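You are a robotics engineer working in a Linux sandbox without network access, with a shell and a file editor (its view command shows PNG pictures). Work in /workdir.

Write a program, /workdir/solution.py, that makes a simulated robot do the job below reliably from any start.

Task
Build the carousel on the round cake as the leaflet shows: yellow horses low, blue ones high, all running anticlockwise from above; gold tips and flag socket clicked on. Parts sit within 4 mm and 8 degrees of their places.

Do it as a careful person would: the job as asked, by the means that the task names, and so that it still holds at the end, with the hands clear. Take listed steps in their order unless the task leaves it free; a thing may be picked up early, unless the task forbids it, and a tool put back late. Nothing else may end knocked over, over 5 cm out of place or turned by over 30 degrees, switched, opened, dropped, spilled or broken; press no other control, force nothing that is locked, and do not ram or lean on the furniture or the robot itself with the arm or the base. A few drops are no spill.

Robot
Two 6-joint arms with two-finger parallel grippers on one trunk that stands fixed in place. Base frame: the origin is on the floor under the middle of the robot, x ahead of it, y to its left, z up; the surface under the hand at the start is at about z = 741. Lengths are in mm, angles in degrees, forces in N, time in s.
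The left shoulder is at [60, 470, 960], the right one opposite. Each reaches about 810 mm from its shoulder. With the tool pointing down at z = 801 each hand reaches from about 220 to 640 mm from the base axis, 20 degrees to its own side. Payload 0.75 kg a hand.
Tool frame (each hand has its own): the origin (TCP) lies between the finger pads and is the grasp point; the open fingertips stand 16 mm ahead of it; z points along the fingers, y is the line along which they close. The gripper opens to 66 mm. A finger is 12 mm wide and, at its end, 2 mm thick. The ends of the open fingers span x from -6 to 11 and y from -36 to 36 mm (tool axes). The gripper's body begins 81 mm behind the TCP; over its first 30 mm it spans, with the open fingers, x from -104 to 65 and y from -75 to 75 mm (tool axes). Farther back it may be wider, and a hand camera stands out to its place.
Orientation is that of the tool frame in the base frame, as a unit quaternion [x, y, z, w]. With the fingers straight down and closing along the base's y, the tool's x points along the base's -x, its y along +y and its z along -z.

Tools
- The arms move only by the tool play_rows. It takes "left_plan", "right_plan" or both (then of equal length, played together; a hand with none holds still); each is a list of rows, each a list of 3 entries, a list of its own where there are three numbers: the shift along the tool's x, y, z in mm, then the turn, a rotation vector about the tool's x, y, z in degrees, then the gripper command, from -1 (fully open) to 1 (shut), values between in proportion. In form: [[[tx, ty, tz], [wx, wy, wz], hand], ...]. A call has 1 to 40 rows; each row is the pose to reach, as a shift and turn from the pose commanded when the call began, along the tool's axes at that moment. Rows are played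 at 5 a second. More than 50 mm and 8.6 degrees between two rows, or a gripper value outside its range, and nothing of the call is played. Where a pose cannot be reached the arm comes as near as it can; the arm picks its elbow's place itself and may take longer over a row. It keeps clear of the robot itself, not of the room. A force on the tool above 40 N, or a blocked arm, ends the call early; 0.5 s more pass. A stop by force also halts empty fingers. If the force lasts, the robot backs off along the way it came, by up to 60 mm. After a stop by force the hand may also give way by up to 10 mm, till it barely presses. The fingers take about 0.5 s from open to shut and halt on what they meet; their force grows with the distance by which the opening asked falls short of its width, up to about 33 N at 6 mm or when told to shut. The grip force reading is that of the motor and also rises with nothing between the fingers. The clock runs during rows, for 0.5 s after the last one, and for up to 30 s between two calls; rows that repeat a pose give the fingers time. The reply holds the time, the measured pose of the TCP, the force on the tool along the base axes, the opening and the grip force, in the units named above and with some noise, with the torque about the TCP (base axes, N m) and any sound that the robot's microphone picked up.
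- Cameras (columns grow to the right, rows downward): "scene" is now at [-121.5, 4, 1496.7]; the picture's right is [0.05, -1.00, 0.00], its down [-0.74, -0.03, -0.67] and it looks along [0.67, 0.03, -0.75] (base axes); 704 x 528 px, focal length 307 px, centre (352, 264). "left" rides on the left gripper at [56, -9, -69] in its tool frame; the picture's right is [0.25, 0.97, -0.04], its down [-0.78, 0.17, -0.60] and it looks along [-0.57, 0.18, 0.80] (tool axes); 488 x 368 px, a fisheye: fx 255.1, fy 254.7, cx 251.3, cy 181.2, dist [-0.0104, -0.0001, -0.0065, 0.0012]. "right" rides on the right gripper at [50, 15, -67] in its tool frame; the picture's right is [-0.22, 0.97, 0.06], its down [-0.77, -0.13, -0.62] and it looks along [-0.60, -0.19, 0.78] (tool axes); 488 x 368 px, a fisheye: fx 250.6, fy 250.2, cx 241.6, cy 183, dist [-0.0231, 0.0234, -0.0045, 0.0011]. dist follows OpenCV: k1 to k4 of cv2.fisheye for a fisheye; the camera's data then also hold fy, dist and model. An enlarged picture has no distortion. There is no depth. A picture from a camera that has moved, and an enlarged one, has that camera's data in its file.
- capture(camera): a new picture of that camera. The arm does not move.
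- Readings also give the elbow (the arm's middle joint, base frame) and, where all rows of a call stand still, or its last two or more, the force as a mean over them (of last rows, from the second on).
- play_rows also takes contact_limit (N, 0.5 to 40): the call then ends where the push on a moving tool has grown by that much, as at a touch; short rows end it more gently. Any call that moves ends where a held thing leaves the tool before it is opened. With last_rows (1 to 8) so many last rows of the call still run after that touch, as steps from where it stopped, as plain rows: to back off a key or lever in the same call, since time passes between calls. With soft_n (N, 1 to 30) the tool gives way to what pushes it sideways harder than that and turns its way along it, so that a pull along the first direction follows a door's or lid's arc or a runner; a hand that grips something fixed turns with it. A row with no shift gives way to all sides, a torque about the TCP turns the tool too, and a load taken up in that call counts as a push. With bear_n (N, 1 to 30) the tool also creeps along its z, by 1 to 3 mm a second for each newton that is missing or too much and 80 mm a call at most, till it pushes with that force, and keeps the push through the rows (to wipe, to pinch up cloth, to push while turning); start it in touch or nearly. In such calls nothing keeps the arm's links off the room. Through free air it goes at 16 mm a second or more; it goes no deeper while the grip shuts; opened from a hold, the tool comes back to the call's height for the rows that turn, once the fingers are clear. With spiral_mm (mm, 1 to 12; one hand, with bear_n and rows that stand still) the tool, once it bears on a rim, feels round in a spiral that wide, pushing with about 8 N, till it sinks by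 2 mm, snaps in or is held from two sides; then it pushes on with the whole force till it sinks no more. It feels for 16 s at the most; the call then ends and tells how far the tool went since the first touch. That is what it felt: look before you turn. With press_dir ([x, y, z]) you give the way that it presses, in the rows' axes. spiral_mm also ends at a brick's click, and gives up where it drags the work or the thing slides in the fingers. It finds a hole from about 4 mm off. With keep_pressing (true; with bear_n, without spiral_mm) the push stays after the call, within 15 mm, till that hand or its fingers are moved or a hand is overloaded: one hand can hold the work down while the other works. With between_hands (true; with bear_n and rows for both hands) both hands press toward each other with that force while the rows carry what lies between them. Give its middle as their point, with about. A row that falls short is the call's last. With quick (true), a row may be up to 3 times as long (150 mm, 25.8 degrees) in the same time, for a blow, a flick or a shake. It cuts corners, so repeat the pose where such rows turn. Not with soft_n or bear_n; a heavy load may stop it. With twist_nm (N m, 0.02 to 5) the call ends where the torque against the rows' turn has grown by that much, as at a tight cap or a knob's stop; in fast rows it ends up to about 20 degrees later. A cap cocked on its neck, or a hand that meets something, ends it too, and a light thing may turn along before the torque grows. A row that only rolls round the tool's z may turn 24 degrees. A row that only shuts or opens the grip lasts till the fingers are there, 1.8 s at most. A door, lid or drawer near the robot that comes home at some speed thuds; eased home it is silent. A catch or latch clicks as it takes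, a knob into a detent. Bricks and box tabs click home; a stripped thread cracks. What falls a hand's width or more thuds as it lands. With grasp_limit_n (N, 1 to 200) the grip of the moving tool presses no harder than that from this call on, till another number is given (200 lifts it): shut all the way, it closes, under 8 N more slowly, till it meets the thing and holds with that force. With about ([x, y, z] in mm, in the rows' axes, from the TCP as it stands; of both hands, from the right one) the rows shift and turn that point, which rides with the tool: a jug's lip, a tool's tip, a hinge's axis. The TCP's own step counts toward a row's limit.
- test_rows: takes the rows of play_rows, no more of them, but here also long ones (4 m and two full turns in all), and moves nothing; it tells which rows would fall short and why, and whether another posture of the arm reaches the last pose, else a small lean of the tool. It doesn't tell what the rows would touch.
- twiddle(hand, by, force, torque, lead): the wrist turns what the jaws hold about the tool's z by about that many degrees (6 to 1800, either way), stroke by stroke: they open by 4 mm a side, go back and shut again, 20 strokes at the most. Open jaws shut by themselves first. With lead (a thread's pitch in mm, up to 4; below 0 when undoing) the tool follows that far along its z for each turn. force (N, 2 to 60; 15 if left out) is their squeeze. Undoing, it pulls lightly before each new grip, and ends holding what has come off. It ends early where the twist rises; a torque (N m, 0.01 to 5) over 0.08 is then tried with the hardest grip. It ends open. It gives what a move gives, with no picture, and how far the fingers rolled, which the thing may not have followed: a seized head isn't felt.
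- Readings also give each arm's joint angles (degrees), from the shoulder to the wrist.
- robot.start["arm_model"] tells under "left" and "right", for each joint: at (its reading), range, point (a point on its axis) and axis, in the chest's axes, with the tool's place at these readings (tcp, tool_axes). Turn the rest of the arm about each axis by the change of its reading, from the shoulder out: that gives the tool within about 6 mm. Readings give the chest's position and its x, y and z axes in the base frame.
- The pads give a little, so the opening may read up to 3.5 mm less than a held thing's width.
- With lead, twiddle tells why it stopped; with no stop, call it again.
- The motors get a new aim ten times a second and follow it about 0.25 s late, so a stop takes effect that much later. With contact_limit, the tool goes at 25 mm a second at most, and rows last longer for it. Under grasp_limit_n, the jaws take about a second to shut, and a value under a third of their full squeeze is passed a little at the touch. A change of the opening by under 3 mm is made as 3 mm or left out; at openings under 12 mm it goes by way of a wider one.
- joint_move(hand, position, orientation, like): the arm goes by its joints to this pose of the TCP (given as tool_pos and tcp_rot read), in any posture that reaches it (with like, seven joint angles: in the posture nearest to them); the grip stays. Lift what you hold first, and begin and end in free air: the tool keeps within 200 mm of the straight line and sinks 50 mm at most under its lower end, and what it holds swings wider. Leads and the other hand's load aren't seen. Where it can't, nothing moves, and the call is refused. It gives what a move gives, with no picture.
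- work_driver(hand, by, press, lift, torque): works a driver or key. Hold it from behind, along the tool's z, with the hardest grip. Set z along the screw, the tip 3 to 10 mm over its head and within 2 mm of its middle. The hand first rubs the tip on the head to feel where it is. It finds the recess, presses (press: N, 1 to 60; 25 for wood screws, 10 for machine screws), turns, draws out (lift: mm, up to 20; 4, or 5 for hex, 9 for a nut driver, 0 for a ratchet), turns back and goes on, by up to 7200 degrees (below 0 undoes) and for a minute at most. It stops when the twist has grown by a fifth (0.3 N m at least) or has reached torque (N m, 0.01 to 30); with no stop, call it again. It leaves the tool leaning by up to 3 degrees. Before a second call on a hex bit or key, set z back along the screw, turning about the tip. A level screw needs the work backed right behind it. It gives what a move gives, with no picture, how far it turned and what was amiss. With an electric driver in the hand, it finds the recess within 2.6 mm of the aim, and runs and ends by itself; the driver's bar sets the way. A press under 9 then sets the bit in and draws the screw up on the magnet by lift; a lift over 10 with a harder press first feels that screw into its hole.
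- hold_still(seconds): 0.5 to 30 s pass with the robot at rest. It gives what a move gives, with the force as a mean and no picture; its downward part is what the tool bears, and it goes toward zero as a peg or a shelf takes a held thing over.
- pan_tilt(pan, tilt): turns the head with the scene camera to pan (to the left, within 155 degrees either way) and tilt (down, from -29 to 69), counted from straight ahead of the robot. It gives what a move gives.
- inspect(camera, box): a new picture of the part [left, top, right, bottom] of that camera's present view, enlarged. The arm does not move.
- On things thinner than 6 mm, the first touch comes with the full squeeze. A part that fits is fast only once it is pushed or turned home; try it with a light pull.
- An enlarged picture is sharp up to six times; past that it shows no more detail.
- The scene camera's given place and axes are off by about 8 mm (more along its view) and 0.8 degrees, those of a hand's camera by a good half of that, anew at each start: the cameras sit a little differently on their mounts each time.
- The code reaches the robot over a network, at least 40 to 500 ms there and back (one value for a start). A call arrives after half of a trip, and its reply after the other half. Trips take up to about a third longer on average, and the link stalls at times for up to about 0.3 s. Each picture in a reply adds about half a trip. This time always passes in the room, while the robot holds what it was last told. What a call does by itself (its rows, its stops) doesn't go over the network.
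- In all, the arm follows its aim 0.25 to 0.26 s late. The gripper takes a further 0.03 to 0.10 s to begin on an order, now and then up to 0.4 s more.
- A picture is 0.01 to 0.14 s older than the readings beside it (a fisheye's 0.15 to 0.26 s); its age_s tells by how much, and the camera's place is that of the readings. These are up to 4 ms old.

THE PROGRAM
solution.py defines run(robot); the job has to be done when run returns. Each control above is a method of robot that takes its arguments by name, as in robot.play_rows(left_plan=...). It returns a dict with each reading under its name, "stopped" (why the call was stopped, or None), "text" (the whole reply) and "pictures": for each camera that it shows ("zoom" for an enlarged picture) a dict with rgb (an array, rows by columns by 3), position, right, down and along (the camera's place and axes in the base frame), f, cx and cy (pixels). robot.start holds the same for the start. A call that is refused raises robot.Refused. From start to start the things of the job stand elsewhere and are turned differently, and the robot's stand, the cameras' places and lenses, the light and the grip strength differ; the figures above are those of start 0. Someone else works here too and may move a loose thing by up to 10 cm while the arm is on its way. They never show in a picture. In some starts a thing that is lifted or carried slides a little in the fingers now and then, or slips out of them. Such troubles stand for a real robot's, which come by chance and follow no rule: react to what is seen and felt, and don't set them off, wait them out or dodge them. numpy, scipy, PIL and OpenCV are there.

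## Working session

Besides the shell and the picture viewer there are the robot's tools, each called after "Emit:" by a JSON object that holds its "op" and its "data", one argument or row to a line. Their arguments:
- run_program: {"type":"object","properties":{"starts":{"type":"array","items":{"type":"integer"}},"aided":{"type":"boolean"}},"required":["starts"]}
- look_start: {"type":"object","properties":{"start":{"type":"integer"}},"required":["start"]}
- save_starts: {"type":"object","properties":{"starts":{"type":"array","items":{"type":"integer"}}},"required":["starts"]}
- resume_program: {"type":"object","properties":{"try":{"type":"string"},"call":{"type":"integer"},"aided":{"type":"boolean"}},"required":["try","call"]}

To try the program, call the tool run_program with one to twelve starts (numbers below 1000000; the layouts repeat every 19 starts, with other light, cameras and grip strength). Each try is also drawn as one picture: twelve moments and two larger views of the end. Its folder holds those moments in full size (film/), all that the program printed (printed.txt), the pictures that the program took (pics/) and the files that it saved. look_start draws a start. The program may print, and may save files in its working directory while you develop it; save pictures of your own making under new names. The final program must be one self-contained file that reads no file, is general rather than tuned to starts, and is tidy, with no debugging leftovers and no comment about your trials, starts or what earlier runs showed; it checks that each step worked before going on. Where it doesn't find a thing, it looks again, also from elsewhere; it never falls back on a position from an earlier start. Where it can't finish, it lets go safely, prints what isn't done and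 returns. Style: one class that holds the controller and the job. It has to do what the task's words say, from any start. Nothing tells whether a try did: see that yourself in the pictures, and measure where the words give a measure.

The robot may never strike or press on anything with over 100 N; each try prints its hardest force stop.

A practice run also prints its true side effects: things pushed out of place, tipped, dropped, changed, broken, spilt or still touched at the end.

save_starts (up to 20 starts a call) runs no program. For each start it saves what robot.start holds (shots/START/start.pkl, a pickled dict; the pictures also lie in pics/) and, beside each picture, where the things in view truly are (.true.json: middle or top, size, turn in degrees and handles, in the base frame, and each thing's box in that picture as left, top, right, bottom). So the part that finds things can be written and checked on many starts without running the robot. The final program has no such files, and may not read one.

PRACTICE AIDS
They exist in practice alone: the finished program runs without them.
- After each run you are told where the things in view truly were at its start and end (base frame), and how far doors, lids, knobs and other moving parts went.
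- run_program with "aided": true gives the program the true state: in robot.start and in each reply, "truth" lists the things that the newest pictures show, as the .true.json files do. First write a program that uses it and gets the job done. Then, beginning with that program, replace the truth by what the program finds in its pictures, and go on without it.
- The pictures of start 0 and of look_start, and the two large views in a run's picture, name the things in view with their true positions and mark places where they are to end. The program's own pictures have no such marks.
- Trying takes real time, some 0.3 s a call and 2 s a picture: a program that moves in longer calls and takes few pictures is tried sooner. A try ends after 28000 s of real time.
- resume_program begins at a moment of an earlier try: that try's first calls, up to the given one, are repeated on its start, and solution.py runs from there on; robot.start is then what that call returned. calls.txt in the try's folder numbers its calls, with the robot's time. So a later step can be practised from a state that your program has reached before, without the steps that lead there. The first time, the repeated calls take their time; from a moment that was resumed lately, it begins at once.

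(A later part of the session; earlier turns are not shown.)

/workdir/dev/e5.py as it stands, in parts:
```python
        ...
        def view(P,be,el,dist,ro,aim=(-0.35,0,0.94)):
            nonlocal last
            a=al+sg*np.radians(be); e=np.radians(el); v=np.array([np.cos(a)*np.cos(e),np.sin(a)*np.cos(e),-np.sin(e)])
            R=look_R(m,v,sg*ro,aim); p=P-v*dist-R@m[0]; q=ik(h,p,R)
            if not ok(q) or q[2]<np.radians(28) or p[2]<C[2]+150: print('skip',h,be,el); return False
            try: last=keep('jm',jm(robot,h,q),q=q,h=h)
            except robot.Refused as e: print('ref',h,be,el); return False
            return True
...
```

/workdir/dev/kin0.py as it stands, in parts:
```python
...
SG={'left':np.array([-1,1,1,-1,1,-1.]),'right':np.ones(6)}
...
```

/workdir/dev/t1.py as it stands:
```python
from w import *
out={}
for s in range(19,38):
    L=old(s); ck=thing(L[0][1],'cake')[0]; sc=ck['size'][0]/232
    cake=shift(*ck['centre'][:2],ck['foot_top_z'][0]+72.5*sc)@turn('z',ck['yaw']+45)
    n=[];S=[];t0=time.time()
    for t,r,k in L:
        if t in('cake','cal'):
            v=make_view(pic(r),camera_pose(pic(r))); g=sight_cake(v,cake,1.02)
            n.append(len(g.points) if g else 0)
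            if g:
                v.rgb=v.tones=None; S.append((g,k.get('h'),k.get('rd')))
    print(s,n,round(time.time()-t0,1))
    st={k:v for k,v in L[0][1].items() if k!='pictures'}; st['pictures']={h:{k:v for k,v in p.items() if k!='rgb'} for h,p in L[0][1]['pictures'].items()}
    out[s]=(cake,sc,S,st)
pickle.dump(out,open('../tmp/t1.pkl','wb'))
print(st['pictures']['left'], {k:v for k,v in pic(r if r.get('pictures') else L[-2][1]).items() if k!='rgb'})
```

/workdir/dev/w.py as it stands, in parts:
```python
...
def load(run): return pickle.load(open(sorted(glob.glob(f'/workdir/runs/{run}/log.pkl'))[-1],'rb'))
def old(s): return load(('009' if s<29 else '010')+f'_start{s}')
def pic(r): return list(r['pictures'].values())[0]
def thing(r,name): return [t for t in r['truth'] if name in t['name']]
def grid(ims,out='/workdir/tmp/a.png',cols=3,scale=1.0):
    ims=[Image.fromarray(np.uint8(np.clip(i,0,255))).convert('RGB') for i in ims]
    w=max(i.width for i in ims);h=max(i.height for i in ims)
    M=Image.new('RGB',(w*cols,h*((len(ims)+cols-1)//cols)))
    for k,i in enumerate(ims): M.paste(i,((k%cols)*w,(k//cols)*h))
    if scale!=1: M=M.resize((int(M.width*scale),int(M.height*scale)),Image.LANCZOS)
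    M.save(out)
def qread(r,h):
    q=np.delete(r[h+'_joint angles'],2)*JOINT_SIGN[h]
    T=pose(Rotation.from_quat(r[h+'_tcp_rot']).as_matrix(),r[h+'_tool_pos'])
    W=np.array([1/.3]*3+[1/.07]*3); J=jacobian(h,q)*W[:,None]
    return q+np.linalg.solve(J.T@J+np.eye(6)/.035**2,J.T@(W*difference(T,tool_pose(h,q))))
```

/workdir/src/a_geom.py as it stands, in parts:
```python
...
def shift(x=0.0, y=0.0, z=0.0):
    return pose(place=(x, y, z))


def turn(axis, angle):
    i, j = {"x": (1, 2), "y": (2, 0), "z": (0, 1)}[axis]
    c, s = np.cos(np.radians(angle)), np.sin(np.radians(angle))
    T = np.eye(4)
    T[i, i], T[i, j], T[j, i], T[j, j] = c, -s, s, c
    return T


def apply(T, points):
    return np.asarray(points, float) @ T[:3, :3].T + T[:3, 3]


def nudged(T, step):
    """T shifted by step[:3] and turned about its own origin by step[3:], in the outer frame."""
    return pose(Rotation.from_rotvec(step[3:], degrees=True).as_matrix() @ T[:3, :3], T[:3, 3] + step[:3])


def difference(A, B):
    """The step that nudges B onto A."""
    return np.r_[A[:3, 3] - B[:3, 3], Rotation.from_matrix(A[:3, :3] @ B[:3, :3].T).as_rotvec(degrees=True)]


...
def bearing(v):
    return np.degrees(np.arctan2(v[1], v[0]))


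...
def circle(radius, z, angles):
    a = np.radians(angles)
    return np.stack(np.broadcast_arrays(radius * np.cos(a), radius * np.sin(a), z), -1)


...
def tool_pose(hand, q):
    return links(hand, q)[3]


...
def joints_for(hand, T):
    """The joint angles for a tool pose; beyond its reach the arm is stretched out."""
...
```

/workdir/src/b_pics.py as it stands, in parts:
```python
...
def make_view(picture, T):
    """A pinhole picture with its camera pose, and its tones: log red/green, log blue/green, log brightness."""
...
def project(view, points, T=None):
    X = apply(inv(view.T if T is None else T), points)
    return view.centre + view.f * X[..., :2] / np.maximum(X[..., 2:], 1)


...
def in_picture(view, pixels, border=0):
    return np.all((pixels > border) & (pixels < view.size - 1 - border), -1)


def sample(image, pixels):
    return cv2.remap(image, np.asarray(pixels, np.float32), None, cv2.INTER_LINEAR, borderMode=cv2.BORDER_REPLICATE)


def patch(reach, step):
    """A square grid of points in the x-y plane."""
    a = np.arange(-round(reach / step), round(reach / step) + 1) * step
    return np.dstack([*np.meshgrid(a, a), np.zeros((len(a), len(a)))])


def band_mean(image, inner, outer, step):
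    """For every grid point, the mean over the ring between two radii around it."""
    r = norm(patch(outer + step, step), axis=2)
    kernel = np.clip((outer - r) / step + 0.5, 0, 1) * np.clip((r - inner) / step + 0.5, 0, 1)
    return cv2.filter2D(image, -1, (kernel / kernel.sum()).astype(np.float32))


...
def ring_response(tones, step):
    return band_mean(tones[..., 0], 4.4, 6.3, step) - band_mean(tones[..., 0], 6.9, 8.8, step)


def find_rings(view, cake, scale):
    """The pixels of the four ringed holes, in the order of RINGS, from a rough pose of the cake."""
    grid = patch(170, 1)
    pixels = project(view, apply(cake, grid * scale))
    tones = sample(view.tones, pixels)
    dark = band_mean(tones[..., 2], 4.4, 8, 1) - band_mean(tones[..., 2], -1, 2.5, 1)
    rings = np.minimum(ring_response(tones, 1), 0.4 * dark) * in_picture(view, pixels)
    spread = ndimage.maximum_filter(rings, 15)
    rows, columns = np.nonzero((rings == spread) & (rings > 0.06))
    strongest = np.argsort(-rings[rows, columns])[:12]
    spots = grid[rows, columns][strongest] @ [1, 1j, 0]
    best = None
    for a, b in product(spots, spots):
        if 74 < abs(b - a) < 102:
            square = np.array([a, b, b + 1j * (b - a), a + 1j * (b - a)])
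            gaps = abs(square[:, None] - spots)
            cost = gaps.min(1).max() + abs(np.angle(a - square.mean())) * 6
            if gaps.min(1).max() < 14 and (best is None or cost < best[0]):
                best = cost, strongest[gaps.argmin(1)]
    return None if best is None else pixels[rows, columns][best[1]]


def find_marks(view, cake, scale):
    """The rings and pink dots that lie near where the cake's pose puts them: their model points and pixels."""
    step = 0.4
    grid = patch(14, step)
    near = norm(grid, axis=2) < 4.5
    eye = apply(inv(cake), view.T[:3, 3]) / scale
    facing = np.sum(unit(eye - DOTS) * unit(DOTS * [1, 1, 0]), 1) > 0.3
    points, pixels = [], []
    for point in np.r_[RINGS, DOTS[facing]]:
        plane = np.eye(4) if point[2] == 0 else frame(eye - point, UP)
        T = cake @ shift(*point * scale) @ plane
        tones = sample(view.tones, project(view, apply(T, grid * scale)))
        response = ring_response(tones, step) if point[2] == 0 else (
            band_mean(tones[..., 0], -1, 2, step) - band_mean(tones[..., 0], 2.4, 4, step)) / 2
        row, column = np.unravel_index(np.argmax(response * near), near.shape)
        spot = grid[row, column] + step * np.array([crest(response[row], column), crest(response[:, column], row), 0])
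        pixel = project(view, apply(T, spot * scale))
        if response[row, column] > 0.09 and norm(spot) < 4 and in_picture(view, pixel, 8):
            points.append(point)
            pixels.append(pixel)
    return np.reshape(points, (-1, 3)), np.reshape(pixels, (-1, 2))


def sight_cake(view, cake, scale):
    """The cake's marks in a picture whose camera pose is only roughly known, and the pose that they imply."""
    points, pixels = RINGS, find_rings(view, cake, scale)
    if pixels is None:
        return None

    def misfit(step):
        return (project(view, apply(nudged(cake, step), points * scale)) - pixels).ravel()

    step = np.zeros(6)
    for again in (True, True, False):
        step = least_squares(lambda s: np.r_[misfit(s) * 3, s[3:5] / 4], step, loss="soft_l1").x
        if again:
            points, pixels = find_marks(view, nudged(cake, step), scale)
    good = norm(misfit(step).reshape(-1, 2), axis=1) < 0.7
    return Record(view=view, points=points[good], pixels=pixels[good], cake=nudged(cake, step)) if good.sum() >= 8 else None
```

View /workdir/tmp/a.png

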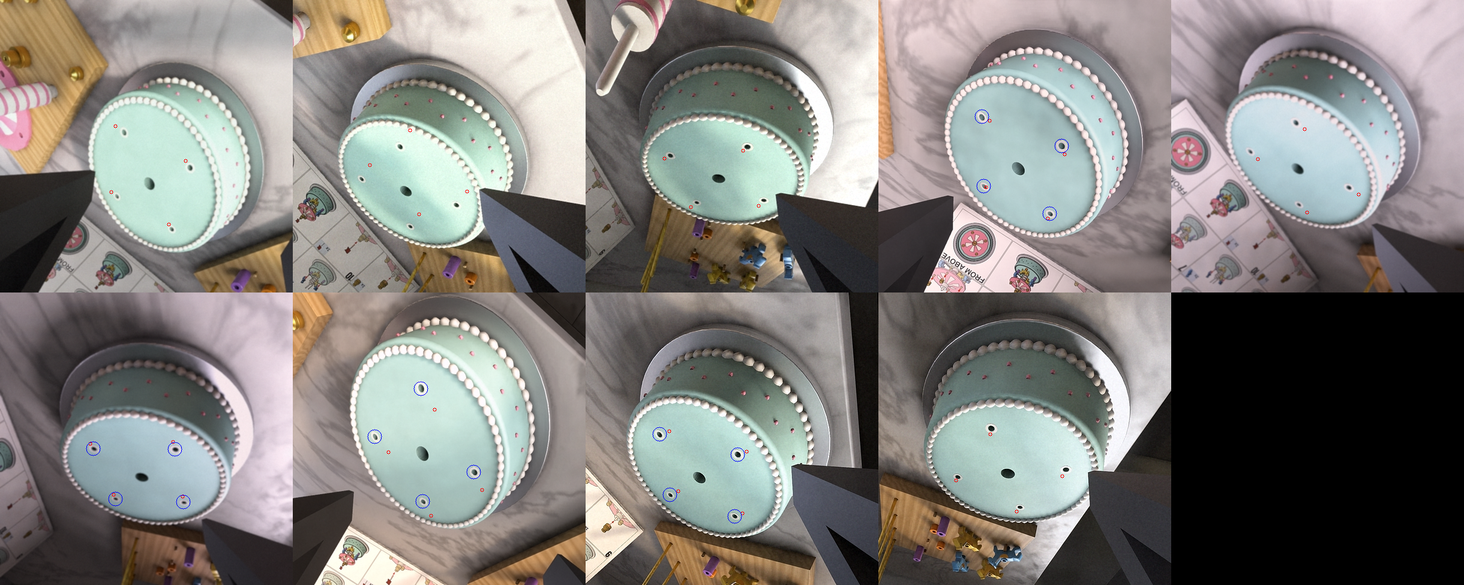

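```bash
cd /workdir/dev && python - <<'E'
p='../src/b_pics.py'; s=open(p).read()
s=s.replace("""    rings = np.minimum(ring_response(tones, 1), 0.4 * dark) * in_picture(view, pixels)
    spread = ndimage.maximum_filter(rings, 15)
    rows, columns = np.nonzero((rings == spread) & (rings > 0.06))
""","""    around = band_mean(tones[..., 0], 8, 16, 1)
    mint = np.clip((np.median(around) - around) / (np.median(around) - np.percentile(around, 5)), 0, 1)
    rings = np.minimum(ring_response(tones, 1) + 0.03, 0.4 * dark) * mint * in_picture(view, pixels)
    rows, columns = np.nonzero((rings == ndimage.maximum_filter(rings, 15)) & (rings > 0.03))
""").replace("response[row, column] > 0.09","response[row, column] > 0.04").replace("good.sum() >= 8","good.sum() >= 7")
open(p,'w').write(s)
E
python t1.py | head -19
```

```text
19 [14, 11, 13, 11, 9, 11, 12, 9, 13, 11, 13, 11, 9, 11, 12, 7, 13] 1.9
20 [13, 12, 12, 11, 9, 11, 13, 8, 14, 12, 13, 11, 10, 12, 12, 8, 14] 1.9
21 [12, 11, 13, 10, 9, 11, 12, 8, 13, 11, 12, 10, 8, 0, 13, 0, 13] 1.8
22 [13, 11, 13, 10, 9, 11, 12, 9, 13, 11, 11, 10, 8, 11, 12, 7, 13] 1.9
23 [13, 11, 13, 11, 9, 11, 12, 9, 13, 12, 12, 11, 10, 12, 12, 0, 14] 1.8
24 [13, 11, 12, 10, 8, 11, 12, 8, 14, 11, 13, 11, 9, 11, 12, 9, 13] 1.8
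25 [14, 12, 12, 10, 9, 11, 12, 9, 14, 11, 12, 10, 9, 11, 12, 0, 13] 1.7
26 [13, 11, 12, 11, 9, 11, 12, 0, 13, 12, 13, 11, 8, 11, 13, 9, 13] 1.7
27 [13, 11, 13, 10, 9, 11, 13, 8, 13, 11, 13, 11, 9, 11, 12, 7, 13] 1.8
28 [13, 11, 12, 10, 8, 10, 12, 7, 13, 12, 12, 11, 10, 11, 12, 7, 13] 1.7
29 [13, 12, 12, 11, 9, 12, 12, 7, 14, 11, 12, 10, 8, 11, 13, 9, 13] 1.8
30 [13, 11, 12, 10, 9, 11, 12, 9, 13, 11, 13, 11, 9, 11, 12, 7, 13] 1.8
31 [13, 11, 12, 10, 8, 11, 12, 8, 13, 11, 12, 10, 10, 11, 12, 0, 13] 1.7
32 [13, 11, 12, 10, 8, 11, 12, 7, 13, 12, 13, 11, 8, 12, 11, 7, 13] 1.7
33 [13, 11, 13, 11, 9, 12, 12, 9, 13, 12, 13, 11, 9, 11, 12, 7, 14] 1.7
34 [14, 11, 13, 11, 8, 11, 12, 10, 13, 11, 12, 10, 9, 11, 12, 7, 14] 1.7
35 [13, 12, 12, 11, 9, 12, 13, 8, 14, 11, 13, 11, 9, 12, 12, 8, 13] 1.8
36 [13, 11, 13, 9, 9, 11, 12, 0, 13, 11, 12, 10, 9, 11, 12, 7, 13] 1.8
37 [13, 11, 13, 10, 9, 11, 12, 7, 13, 11, 13, 10, 8, 10, 12, 8, 13] 1.8
```

```bash
cd /workdir/dev && cat > t3.py <<'E'
from w import *
D=pickle.load(open('../tmp/t1.pkl','rb'))
SLACK=np.array(eval(sys.argv[1])); FLEX=float(sys.argv[2]); PX=float(sys.argv[3]); PLAY=float(sys.argv[4])
res={}; E=[]
for s,(cake,sc,S,st) in D.items():
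    M={}
    for h in HANDS:
        Ms=[difference(inv(tool_pose(h,qread(r,h)))@g.view.T,np.eye(4)) for g,hh,r in S if hh==h]; M[h]=nudged(np.eye(4),np.mean(Ms,0))
    Q=[None if h is None else qread(r,h) for g,h,r in S]; SG=[None if h is None else sag(h,q) for q,(g,h,r) in zip(Q,S)]
    def cam(i,x,dq=0):
        g,h,r=S[i]
        if h is None: return nudged(g.view.T,x[5:11])
        a=x[11:35] if h=='left' else x[35:]
        return tool_pose(h,Q[i]+dq+a[:6]+a[12:18]*SG[i]+a[18:24]*np.tanh(SG[i]/.03))@nudged(M[h],a[6:12])
    def raw(i,x,dq=0):
        g=S[i][0]; return (project(g.view,apply(nudged(cake,np.r_[x[:3],0,0,x[3]]),g.points*sc*(1+x[4]/100)),cam(i,x,dq))-g.pixels).ravel()
    x0=np.zeros(59); W=[]
    for i in range(len(S)):
        r0=raw(i,x0); J=np.array([raw(i,x0,np.eye(6)[k]*SLACK)-r0 for k in range(6)]).T
        W.append(inv(np.linalg.cholesky(J@J.T+PX**2*np.eye(len(r0)))))
    a=np.r_[[2]*6,[3]*3,[.4]*3,np.array([1e-3,1,1,1,1,1e-3])*FLEX,np.array([1e-3,1e-3,1e-3,1,1e-3,1e-3])*PLAY]; sig=np.r_[50,50,50,10,5,6,6,6,.6,.6,.6,a,a]
    so=least_squares(lambda x:np.concatenate([W[i]@raw(i,x) for i in range(len(S))]+[x/sig]),x0)
    x=so.x; C=inv(so.jac.T@so.jac); sd=np.sqrt(np.diag(C))
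    ev=so.cost-sum(np.log(np.diag(w)).sum() for w in W)+np.log(sig).sum()-.5*np.linalg.slogdet(C)[1]
    E.append(np.r_[ev,x[:5]])
    if len(sys.argv)>5: print(s,round(2*so.cost/(len(so.fun)-59),2),'cake',x[:5],'scene',x[5:11],'| L',x[11:17],x[17:20],x[24:28],x[32])
    res[s]=(x,M)
E=np.array(E); print(sys.argv[1:],'evid',E[:,0].mean().round(1),E[:,1:].mean(0),E[:,1:].std(0)); 
if len(sys.argv)>5: print(sd[:35])
pickle.dump(res,open('../tmp/t3.pkl','wb'))
E
time python t3.py '[.1,.08,.08,.25,.08,.25]' .2 .1 .3 v
```

```text
19 1.37 cake [ 1.71 -0.62 -2.85  0.22 -0.08] scene [-3.4  -4.73 16.12 -0.11 -0.13  0.39] | L [ 0.03  0.33 -0.57  0.14  0.64 -0.92] [ 2.94  4.58 -1.26] [0.07 0.03 0.07 0.24] 0.13158112829048466
20 3121.28 cake [-141.35   76.19  139.97   15.96    5.79] scene [-177.73  -87.54  175.75    0.18   -1.07   15.2 ] | L [-11.21  25.97 -74.61 -14.63  52.83   5.17] [ 243.61   -4.21 -281.34] [ 15.01 -19.35 -17.71  -4.71] -8.650207071076835
21 3214.55 cake [-44.93  29.86   4.95   5.81  15.94] scene [-113.55  -53.21   97.58    0.53   -1.02    6.01] | L [  2.18  48.66 -55.68 -20.62  34.34  16.58] [ 323.98  -86.14 -101.05] [ -8.77 -16.18  -5.49   4.18] 2.4750795899188396
22 1883.77 cake [-226.16 -271.84 -124.15  -28.14   29.08] scene [-309.34   63.67   82.54   -0.27    0.16  -27.87] | L [-28.67  14.78 -14.98   1.85  -4.57  -3.96] [22.43 -2.83 19.27] [0.56 3.42 0.47 1.63] -0.9248691359317114
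23 1.27 cake [ 1.37 -2.02 -4.87  0.44  0.67] scene [ 3.92  4.97 -6.95 -0.2  -0.5  -0.04] | L [-0.31 -0.1   0.07  0.62 -0.43 -0.21] [ 2.4   1.01 -1.21] [0.1  0.07 0.05 0.28] 0.0765615790159648
24 0.89 cake [-7.01  4.03  0.14  0.95 -0.91] scene [-1.69 -7.31  0.18  0.5   0.33  0.7 ] | L [ 1.14 -0.26  0.24 -2.09  2.41 -1.71] [-3.05  0.74 -6.04] [-0.04 -0.03  0.02 -0.06] 0.05104922841137987
25 2096.17 cake [178.51 146.11 -48.8   19.03  -1.88] scene [201.25 -49.73 -53.96  -0.03  -0.75  18.14] | L [17.89  5.15 -2.95  0.88 -5.31 -1.38] [-4.7  -1.12 37.96] [-1.07  1.53 -0.24 -0.  ] -0.9927624118659792
26 1.6 cake [ 3.57  3.36 -1.27  0.41  0.12] scene [ 6.42  4.54 -4.81 -1.4   0.22  0.17] | L [-0.29  0.31  0.07  2.13 -0.35  1.97] [-6.51  3.89  7.51] [-0.02 -0.02 -0.01 -0.03] -0.0353882630392639
27 1.19 cake [ 8.76  5.27 -2.36  0.2   0.32] scene [ 2.49  3.1   7.52 -0.02 -0.72  0.24] | L [-0.02  0.19 -0.2   1.87 -0.84  4.43] [ 1.95 -4.53  5.78] [ 0.1   0.04 -0.    0.18] 0.023102131232775637
28 3269.97 cake [-296.33 -641.58 -346.82  -37.47   56.15] scene [-508.79 -112.92   51.54   -0.27    0.25  -37.6 ] | L [-43.49  45.04 -48.75   9.75  -1.75  -5.57] [-16.68 -32.76 201.12] [-9.15  7.99 -2.01  7.57] -3.5192897729635964
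29 2.17 cake [ 2.47  1.81 -4.47 -0.06  0.19] scene [-5.6  -5.97  8.35  0.06  0.26 -1.17] | L [-0.43  0.34 -0.07  2.37  0.25  2.56] [ 4.29  1.29 -3.96] [ 0.06  0.08 -0.01  0.45] 0.009040398863528648
30 1.07 cake [ 3.4   4.08 -1.1   0.07 -0.45] scene [ 3.06 -4.72 -1.55 -0.52  0.88 -0.19] | L [0.16 0.15 0.01 1.24 0.36 2.54] [-1.66  3.3   6.05] [-0.04 -0.01 -0.01  0.02] 0.00654976639622989
31 1.46 cake [ 1.43 -4.74 -2.77 -0.43 -0.35] scene [-4.3  -2.98  8.47  0.72 -0.28 -0.3 ] | L [ 0.89  0.12  0.14 -3.27 -0.88  1.72] [-0.92 -3.74 -1.39] [-0.07 -0.04 -0.03  0.22] -0.11929399650758753
32 1.54 cake [-1.77  0.2  -1.57 -0.05  0.53] scene [ 4.64 -5.71 -5.68 -0.91  0.4   0.05] | L [ 0.81 -0.67  0.45 -2.69 -0.01 -0.05] [ 0.02  2.64 -0.13] [ 0.14 -0.04  0.02  0.46] 0.08334490174562485
33 1.69 cake [ 7.8  -3.77 -1.66 -0.02  0.33] scene [ 5.48  0.55  3.83  0.38 -0.18 -0.05] | L [-0.73  1.21 -1.18  1.62 -1.21  0.29] [-3.03  2.12  4.73] [-0.04  0.01 -0.04 -0.13] -0.21178973154055727
34 4590.7 cake [  9.32 -32.65  88.93 -11.01 -59.71] scene [ 431.58   25.49 -312.28    0.21   -0.39  -11.41] | L [  0.7  -68.13  -4.4   -4.95 -13.19   1.46] [-54.95 -13.32 156.45] [ 59.92   6.55 -13.51  19.07] -9.345128222701485
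35 0.81 cake [ 1.49  3.91 -1.92  0.23 -0.9 ] scene [-5.82 -6.96 -2.85 -0.26  0.05  0.67] | L [ 0.42 -0.22  0.82  0.54 -0.06 -0.87] [10.   -0.45 -5.53] [-0.05 -0.02  0.02  0.02] -0.015325128486928769
36 1.04 cake [-1.89  5.06 -3.05  0.42  0.1 ] scene [-6.29  1.1  -0.52 -0.26 -0.07  2.11] | L [-0.46  0.3  -0.22  3.32  2.3  -1.62] [ 0.57 -0.67  2.72] [0.06 0.05 0.07 0.14] 0.13502187040768754
37 1.3 cake [-3.06  3.47  0.53  0.68 -0.9 ] scene [ 2.17 -4.11 -6.95 -0.04 -0.21  1.35] | L [ 0.27 -0.24  0.09 -0.04  1.49  1.21] [ 3.75 -0.93 -5.35] [-0.02 -0.03 -0.01  0.05] 0.0637951835691025
['[.1,.08,.08,.25,.08,.25]', '.2', '.1', '.3', 'v'] evid 175310.6 [-26.46 -35.47 -16.48  -1.72   2.32] [ 97.29 160.74  91.92  12.38  20.21]
[0.43 0.81 0.56 0.06 0.27 1.69 0.85 2.01 0.04 0.04 0.06 0.08 0.22 0.22 0.11 0.13 0.41 0.63 0.46 1.19 0.06 0.08 0.39 0.   0.16 0.2  0.19 0.18 0.   0.   0.   0.   0.11 0.   0.  ]
real	1m7.598s
user	2m5.816s
sys	0m0.177s
```

```bash
cd /workdir/dev && python - <<'E'
p='../src/b_pics.py'; s=open(p).read()
s=s.replace("""            cost = gaps.min(1).max() + abs(np.angle(a - square.mean())) * 6
            if gaps.min(1).max() < 14 and (best is None or cost < best[0]):
                best = cost, strongest[gaps.argmin(1)]
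    return None if best is None else pixels[rows, columns][best[1]]""","""            if gaps.min(1).max() < worst_gap:
                worst_gap = gaps.min(1).max()
                corners = np.roll(gaps.argmin(1), -np.argmax((square - square.mean()).real))
    return None if corners is None else pixels[rows, columns][strongest[corners]]""").replace("    best = None\n    for a, b in product(spots","    corners, worst_gap = None, 14\n    for a, b in product(spots")
open(p,'w').write(s)
E
sed -i '1i import os; os.environ["OMP_NUM_THREADS"]=os.environ["OPENBLAS_NUM_THREADS"]="1"' w.py
python t1.py >/dev/null; cat > t3.py <<'E'
from w import *
D=pickle.load(open('../tmp/t1.pkl','rb'))
P=dict(slack=[.1,.08,.08,.25,.08,.25],flex=.15,px=.1,play=.15,gain=1e-3,length=1e-3,base=1e-3,tilt=1e-3,skew=1e-3,v=0); P.update(eval('dict('+sys.argv[1]+')'))
SLACK=np.array(P['slack']); N=44
res={}; E=[]
def fk2(h,q,a):
    return nudged(shift(*SHOULDER[h]),np.r_[a[33:38],0])@turn('z',q[0])@turn('x',a[38])@turn('y',q[1]+ELBOW_BEND)@shift(z=UPPER_ARM+a[30])@turn('x',a[39])@turn('y',q[2]-ELBOW_BEND)@shift(z=FOREARM+a[31])@turn('z',q[3])@turn('x',a[40])@turn('y',q[4])@turn('x',a[41])@shift(z=WRIST_TO_TCP+a[32])@turn('z',q[5])
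for s,(cake,sc,S,st) in list(D.items())[::1 if P['v'] else 2]:
    M={}
    for h in HANDS:
        Ms=[difference(inv(tool_pose(h,qread(r,h)))@g.view.T,np.eye(4)) for g,hh,r in S if hh==h]; M[h]=nudged(np.eye(4),np.mean(Ms,0))
    Q=[None if h is None else qread(r,h) for g,h,r in S]; SG=[None if h is None else sag(h,q) for q,(g,h,r) in zip(Q,S)]
    def cam(i,x,dq=0):
        g,h,r=S[i]
        if h is None: return nudged(g.view.T,x[5:11])
        a=x[11:11+N] if h=='left' else x[11+N:]
        return fk2(h,Q[i]+dq+a[:6]+a[12:18]*SG[i]+a[18:24]*np.tanh(SG[i]/.03)+a[24:30]*np.radians(Q[i]-[0,0,90,0,70,0]),a)@nudged(M[h],a[6:12])
    def raw(i,x,dq=0):
        g=S[i][0]; return (project(g.view,apply(shift(*x[:3])@cake@turn('z',x[3]),g.points*sc*(1+x[4]/100)),cam(i,x,dq))-g.pixels).ravel()
    x=np.zeros(11+2*N); W=[]
    for i in range(len(S)):
        r0=raw(i,x); J=np.array([raw(i,x,np.eye(6)[k]*SLACK)-r0 for k in range(6)]).T
        W.append(inv(np.linalg.cholesky(J@J.T+P['px']**2*np.eye(len(r0)))))
    a=np.r_[[1,.7,.7,2,1.2,2],[4]*3,[.4]*3,np.array([1e-3,1,1,1,1,1e-3])*P['flex'],np.array([1e-3,1e-3,1e-3,1,1e-3,1e-3])*P['play'],[P['gain']]*6,[P['length']]*3,[P['base']]*3,[P['tilt']]*2,[P['skew']]*4,1e-3,1e-3]; sig=np.r_[50,50,50,10,5,6,6,6,.6,.6,.6,a,a]
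    F=lambda x:np.concatenate([W[i]@raw(i,x) for i in range(len(S))]+[x/sig])
    act=np.nonzero(sig>2e-3)[0]
    for it in range(3):
        r=F(x)
        if it<2: J=np.array([(F(x+np.eye(len(x))[k]*1e-3)-r)*1e3 for k in act]).T
        x[act]-=np.linalg.lstsq(J,r,rcond=None)[0]
    r=F(x);C=inv(J.T@J)
    ev=r@r/2-sum(np.log(np.diag(w)).sum() for w in W)+np.log(sig[act]).sum()-.5*np.linalg.slogdet(C)[1]
    E.append(np.r_[ev,x[:5]])
    if P['v']: print(s,round(r@r/(len(r)-len(x)),2),'cake',x[:5],'| L',x[11:17],x[17:20],x[35:41],x[41:49])
    res[s]=(x,M)
E=np.array(E); print(sys.argv[1:],'evid',E[:,0].mean().round(1),E[:,1:].mean(0),E[:,1:].std(0)); 
if P['v']: pickle.dump(res,open('../tmp/t3.pkl','wb'))
E
printf '%s\n' 'v=0' 'gain=.5' 'length=2' 'base=3' 'tilt=.3' 'skew=.2' 'flex=1e-3' 'play=1e-3' 'px=.07' 'px=.14' | xargs -P2 -n1 python t3.py
```

```text
['v=0'] evid -248.9 [ 3.03 -0.69 -2.88  0.11  0.06] [3.29 3.88 1.7  0.3  0.67]
['gain=.5'] evid -261.2 [ 3.13 -1.1  -3.06  0.09  0.1 ] [3.35 3.84 1.83 0.3  0.78]
['length=2'] evid -247.9 [ 3.11 -1.1  -2.89  0.08  0.08] [3.4  3.62 1.65 0.31 0.69]
['base=3'] evid -248.7 [ 3.12 -0.71 -3.13  0.06  0.08] [2.84 3.32 1.75 0.26 0.69]
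['tilt=.3'] evid -254.0 [ 2.61 -0.53 -2.19  0.12  0.02] [3.01 3.56 1.16 0.29 0.69]
['skew=.2'] evid -250.9 [ 2.69 -0.74 -2.75  0.11  0.09] [3.17 3.95 1.63 0.3  0.68]
['flex=1e-3'] evid -247.0 [ 3.02 -0.71 -2.93  0.11  0.01] [3.28 3.89 1.74 0.3  0.61]
['play=1e-3'] evid -249.3 [ 3.03 -0.7  -2.89  0.11  0.07] [3.28 3.9  1.72 0.3  0.67]
['px=.07'] evid -145.4 [ 3.03 -0.63 -2.83  0.11  0.07] [3.26 3.96 1.72 0.3  0.67]
['px=.14'] evid -253.8 [ 3.03 -0.75 -2.92  0.1   0.05] [3.31 3.81 1.66 0.3  0.67]
```

```bash
cd /workdir/dev && B='px=.12,play=1e-3,gain=.5,tilt=.3'; printf '%s\n' "$B" 'px=.12,play=1e-3,gain=.3,tilt=.3' 'px=.12,play=1e-3,gain=.5' "$B,flex=1e-3" "$B,slack=[.05,.04,.04,.25,.08,.25]" "$B,slack=[.1,.04,.04,.12,.04,.12]" "$B,slack=[.1,.04,.04,.12,.08,.25]" "$B,slack=[.05,.04,.04,.06,.05,.1]" "$B,base=4" "$B,skew=.15"| xargs -P2 -n1 python t3.py; python - <<'E'
from w import *
D=pickle.load(open('../tmp/t1.pkl','rb'))
for s,(cake,sc,S,st) in D.items():
    print(s,[ (t['size'][0],t['size'][2]) for n in ('cake','column','canopy') for t in thing(st,n)],sorted(set(t['foot_top_z'][0] for t in st['truth'])),st['chest position'],np.array(st['chest axes'])[2])
E
```

```text
['px=.12,play=1e-3,gain=.5,tilt=.3'] evid -274.4 [ 2.48 -1.03 -2.45  0.1  -0.  ] [3.08 3.47 1.36 0.29 0.75]
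['px=.12,play=1e-3,gain=.3,tilt=.3'] evid -276.2 [ 2.5  -0.88 -2.4   0.1   0.  ] [3.05 3.45 1.31 0.28 0.72]
['px=.12,play=1e-3,gain=.5'] evid -270.2 [ 3.14 -1.1  -3.12  0.09  0.09] [3.35 3.79 1.85 0.3  0.78]
['px=.12,play=1e-3,gain=.5,tilt=.3,flex=1e-3'] evid -274.0 [ 2.48 -1.05 -2.44  0.09 -0.02] [3.08 3.48 1.35 0.29 0.73]
['px=.12,play=1e-3,gain=.5,tilt=.3,slack=[.05,.04,.04,.25,.08,.25]'] evid -257.7 [ 2.47 -0.94 -2.45  0.1   0.02] [3.11 3.38 1.46 0.29 0.68]
['px=.12,play=1e-3,gain=.5,tilt=.3,slack=[.1,.04,.04,.12,.04,.12]'] evid -206.2 [ 2.18 -1.21 -2.42  0.08  0.08] [3.12 3.23 1.41 0.28 0.73]
['px=.12,play=1e-3,gain=.5,tilt=.3,slack=[.05,.04,.04,.06,.05,.1]'] evid -142.3 [ 2.34 -1.14 -2.35  0.09 -0.04] [3.12 3.23 1.38 0.27 0.61]
['px=.12,play=1e-3,gain=.5,tilt=.3,slack=[.1,.04,.04,.12,.08,.25]'] evid -247.5 [ 2.62 -0.96 -2.36  0.1   0.01] [3.13 3.35 1.41 0.28 0.67]
['px=.12,play=1e-3,gain=.5,tilt=.3,base=4'] evid -273.7 [ 2.19 -1.1  -2.32  0.03 -0.1 ] [2.65 3.   1.2  0.25 0.68]
['px=.12,play=1e-3,gain=.5,tilt=.3,skew=.15'] evid -274.4 [ 2.42 -1.09 -2.42  0.09  0.03] [3.08 3.53 1.34 0.29 0.78]
19 [(232.0, 77.0), (27.0, 180.0), (152.0, 42.0)] [741.0, 746.0, 765.0] [0.0, 0.0, 959.9] [0. 0. 1.]
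20 [(230.0, 76.0), (26.0, 178.0), (151.0, 41.0)] [731.0, 736.0, 737.0, 756.0] [0.0, 0.1, 960.0] [0. 0. 1.]
21 [(235.0, 78.0), (27.0, 182.0), (154.0, 42.0)] [742.0, 747.0, 767.0] [0.1, 0.1, 959.9] [0. 0. 1.]
22 [(244.0, 81.0), (28.0, 189.0), (160.0, 44.0)] [743.0, 748.0, 749.0, 769.0] [-0.1, 0.0, 959.8] [0. 0. 1.]
23 [(230.0, 76.0), (26.0, 178.0), (151.0, 41.0)] [746.0, 751.0, 752.0, 771.0] [-0.2, -0.0, 960.0] [0. 0. 1.]
24 [(237.0, 78.0), (27.0, 184.0), (155.0, 43.0)] [743.0, 748.0, 768.0] [0.2, 0.0, 959.9] [0. 0. 1.]
25 [(240.0, 80.0), (28.0, 186.0), (157.0, 43.0)] [732.0, 737.0, 738.0, 757.0] [0.0, -0.0, 960.0] [0. 0. 1.]
26 [(235.0, 78.0), (27.0, 182.0), (154.0, 42.0)] [731.0, 736.0, 737.0, 756.0] [0.1, 0.2, 960.1] [0. 0. 1.]
27 [(230.0, 76.0), (26.0, 178.0), (151.0, 41.0)] [730.0, 735.0, 736.0, 755.0] [0.0, 0.0, 959.7] [0. 0. 1.]
28 [(241.0, 80.0), (28.0, 187.0), (158.0, 43.0)] [730.0, 736.0, 756.0] [-0.1, 0.2, 959.9] [0. 0. 1.]
29 [(239.0, 79.0), (27.0, 185.0), (157.0, 43.0)] [748.0, 753.0, 754.0, 774.0] [-0.2, -0.1, 960.1] [0. 0. 1.]
30 [(231.0, 76.0), (26.0, 179.0), (151.0, 42.0)] [745.0, 750.0, 751.0, 770.0] [-0.1, -0.1, 959.9] [0. 0. 1.]
31 [(241.0, 80.0), (28.0, 187.0), (158.0, 43.0)] [734.0, 739.0, 740.0, 759.0] [0.0, 0.0, 960.1] [0. 0. 1.]
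32 [(243.0, 80.0), (28.0, 188.0), (159.0, 44.0)] [736.0, 741.0, 742.0, 762.0] [0.0, 0.1, 959.8] [0. 0. 1.]
33 [(233.0, 77.0), (27.0, 181.0), (153.0, 42.0)] [737.0, 742.0, 743.0, 762.0] [-0.0, -0.1, 960.0] [0. 0. 1.]
34 [(243.0, 80.0), (28.0, 188.0), (159.0, 44.0)] [745.0, 751.0, 771.0] [-0.1, -0.0, 960.0] [0. 0. 1.]
35 [(234.0, 77.0), (27.0, 181.0), (153.0, 42.0)] [737.0, 742.0, 743.0, 762.0] [-0.1, -0.0, 960.1] [0. 0. 1.]
36 [(239.0, 79.0), (27.0, 185.0), (157.0, 43.0)] [749.0, 755.0, 775.0] [-0.2, -0.1, 960.0] [0. 0. 1.]
37 [(243.0, 80.0), (28.0, 188.0), (159.0, 44.0)] [737.0, 742.0, 743.0, 763.0] [0.1, 0.0, 959.9] [0. 0. 1.]
```

```bash
cd /workdir/dev && python t3.py 'px=.12,play=1e-3,gain=.3,tilt=.3,v=1' | tail -1; cat > t4.py <<'E'
from w import *
D=pickle.load(open('../tmp/t1.pkl','rb'))
def truecam(s):
    cake,sc,S,st=D[s]; g=S[0][0]; ck=shift(z=-2.4)@cake
    f=lambda x:np.r_[(project(g.view,apply(ck@turn('z',x[6]),g.points*sc),nudged(g.view.T,x[:6]))-g.pixels).ravel()/.12,x[:3]/8,x[6]/.3]
    return nudged(g.view.T,least_squares(f,np.zeros(7)).x[:6])
if __name__=='__main__':
  ims=[]
  for s in [19,20,23,26,29,31,36,37]:
    L=old(s); H=np.zeros((330,300,3),np.uint8)+40
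    V=[make_view(pic(r),None) for t,r,k in L if t in('L','R')]
    vc=[make_view(pic(r),None) for t,r,k in L if t=='cake'][0]
    cast=np.median(np.r_[vc.tones[300:,:100].reshape(-1,3),vc.tones[300:,-100:].reshape(-1,3)],0); print(s,cast,np.median(vc.tones[180:300,280:420].reshape(-1,3),0)-cast)
    for v in V:
        t=v.tones.reshape(-1,3)-cast; g=norm(np.dstack(np.gradient(v.tones[...,:2],axis=(0,1))),axis=2).ravel()<.06
        u=np.clip(np.int32(100+t[g,0]*100),0,299); w=np.clip(np.int32(110-t[g,1]*100),0,329); c=v.rgb.reshape(-1,3)[g]
        H[w,u]=np.clip(c*1.2+20,0,255)
    H[110,::3]=255;H[::3,100]=255;H[210,::6]=255;H[::6,200]=255; H[160,::12]=255; H[::12,150]=255
    ims.append(H)
  grid(ims,cols=4,scale=1.4)
E
python t4.py
```

```text
['px=.12,play=1e-3,gain=.3,tilt=.3,v=1'] evid -300.1 [ 1.02  0.43 -1.59  0.18 -0.18] [3.43 3.25 1.52 0.37 0.65]
19 [0.04 0.06 4.33] [-0.26 -0.11  0.38]
20 [0.   0.02 5.21] [-0.26 -0.02  0.1 ]
23 [0.04 0.04 4.88] [-0.23 -0.01  0.1 ]
26 [0.1  0.01 5.09] [-0.22 -0.01  0.21]
29 [ 0.07 -0.12  4.85] [-0.29 -0.01 -0.08]
31 [0.01 0.05 4.77] [-0.28 -0.02  0.23]
36 [ 0.09 -0.03  5.05] [-0.22 -0.02  0.25]
37 [0.07 0.02 4.87] [-0.24 -0.    0.38]
```

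View /workdir/tmp/a.png

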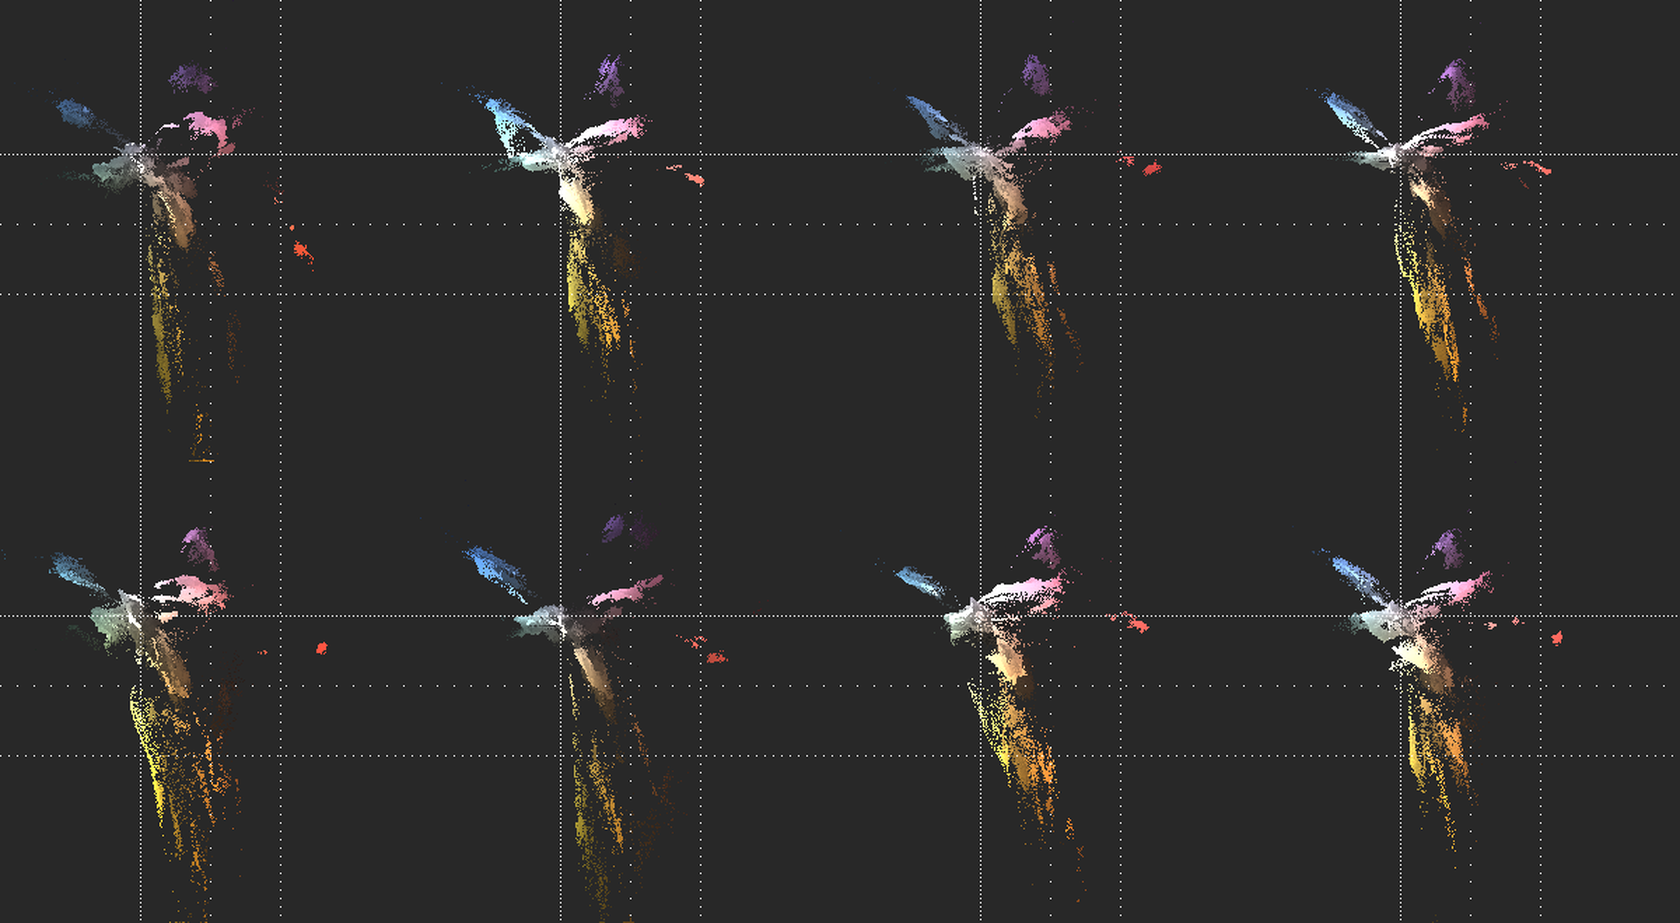

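```bash
cd /workdir/dev && cat > t5.py <<'E'
from t4 import *
ims=[]
def need(h,p):
    az=bearing(p-SHOULDER[h])
    for t in range(0,91):
        q=joints_for(h,shift(*p)@turn('z',az)@turn('y',180-t)@shift(z=-6))
        if q[2]>26: return t
    return 99
for s,(cake,sc,S,st) in D.items():
    P=apply(cake,RINGS*sc)
    print(s,cake[:2,3],'L',[need('left',p+[0,0,150]) for p in P],'R',[need('right',p+[0,0,145]) for p in P],'flag',need('right',cake[:3,3]+[0,0,245]),'canopy',need('right',cake[:3,3]+[0,0,205]))
    L=old(s); v=make_view(pic(L[1][1]),truecam(s)); g=patch(750,3)[...,[1,0,2]]*-1+[500,0,cake[2,3]-72*sc]
    im=sample(v.rgb,project(v,g[100:400])); im=np.uint8(np.clip(im*130/np.median(im[100:200]),0,255))
    for y in (470,-470): cv2.circle(im,(250-y//3,150+440//3),5,(255,0,0),-1)
    cv2.putText(im,str(s),(3,15),0,.5,(255,255,0)); ims.append(im)
grid(ims,cols=4,scale=.95)
E
python t5.py
```

```text
19 [489.  93.] L [0, 0, 19, 7] R [45, 23, 35, 59] flag 49 canopy 45
20 [458. -52.] L [9, 30, 41, 21] R [2, 0, 6, 19] flag 14 canopy 9
21 [391.  51.] L [9, 0, 0, 0] R [16, 31, 15, 0] flag 26 canopy 21
22 [437.  11.] L [10, 0, 11, 27] R [31, 17, 0, 11] flag 25 canopy 20
23 [481. -22.] L [40, 27, 7, 21] R [11, 30, 19, 0] flag 26 canopy 21
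24 [467.  72.] L [0, 11, 18, 0] R [26, 15, 38, 49] flag 41 canopy 37
25 [506. -32.] L [47, 34, 13, 25] R [11, 32, 22, 0] flag 27 canopy 22
26 [454.  42.] L [9, 21, 2, 0] R [5, 23, 39, 22] flag 32 canopy 27
27 [510.  -9.] L [25, 42, 25, 8] R [4, 21, 38, 22] flag 31 canopy 26
28 [445.  80.] L [10, 0, 0, 7] R [37, 45, 21, 13] flag 38 canopy 34
29 [502.  51.] L [16, 0, 13, 31] R [52, 36, 16, 31] flag 44 canopy 39
30 [428. -76.] L [27, 10, 27, 44] R [10, 0, 0, 0] flag 7 canopy 1
31 [427.  48.] L [0, 16, 5, 0] R [4, 11, 34, 28] flag 30 canopy 25
32 [443.  -8.] L [29, 5, 0, 23] R [16, 26, 5, 0] flag 21 canopy 16
33 [450.   7.] L [10, 28, 14, 0] R [0, 10, 30, 20] flag 25 canopy 20
34 [574.   4.] L [56, 40, 19, 34] R [36, 58, 40, 20] flag 48 canopy 43
35 [442.  17.] L [1, 23, 16, 0] R [2, 5, 28, 25] flag 26 canopy 21
36 [388.  33.] L [0, 0, 13, 4] R [23, 0, 0, 24] flag 23 canopy 18
37 [485. -72.] L [28, 18, 42, 53] R [22, 1, 0, 11] flag 17 canopy 12
```

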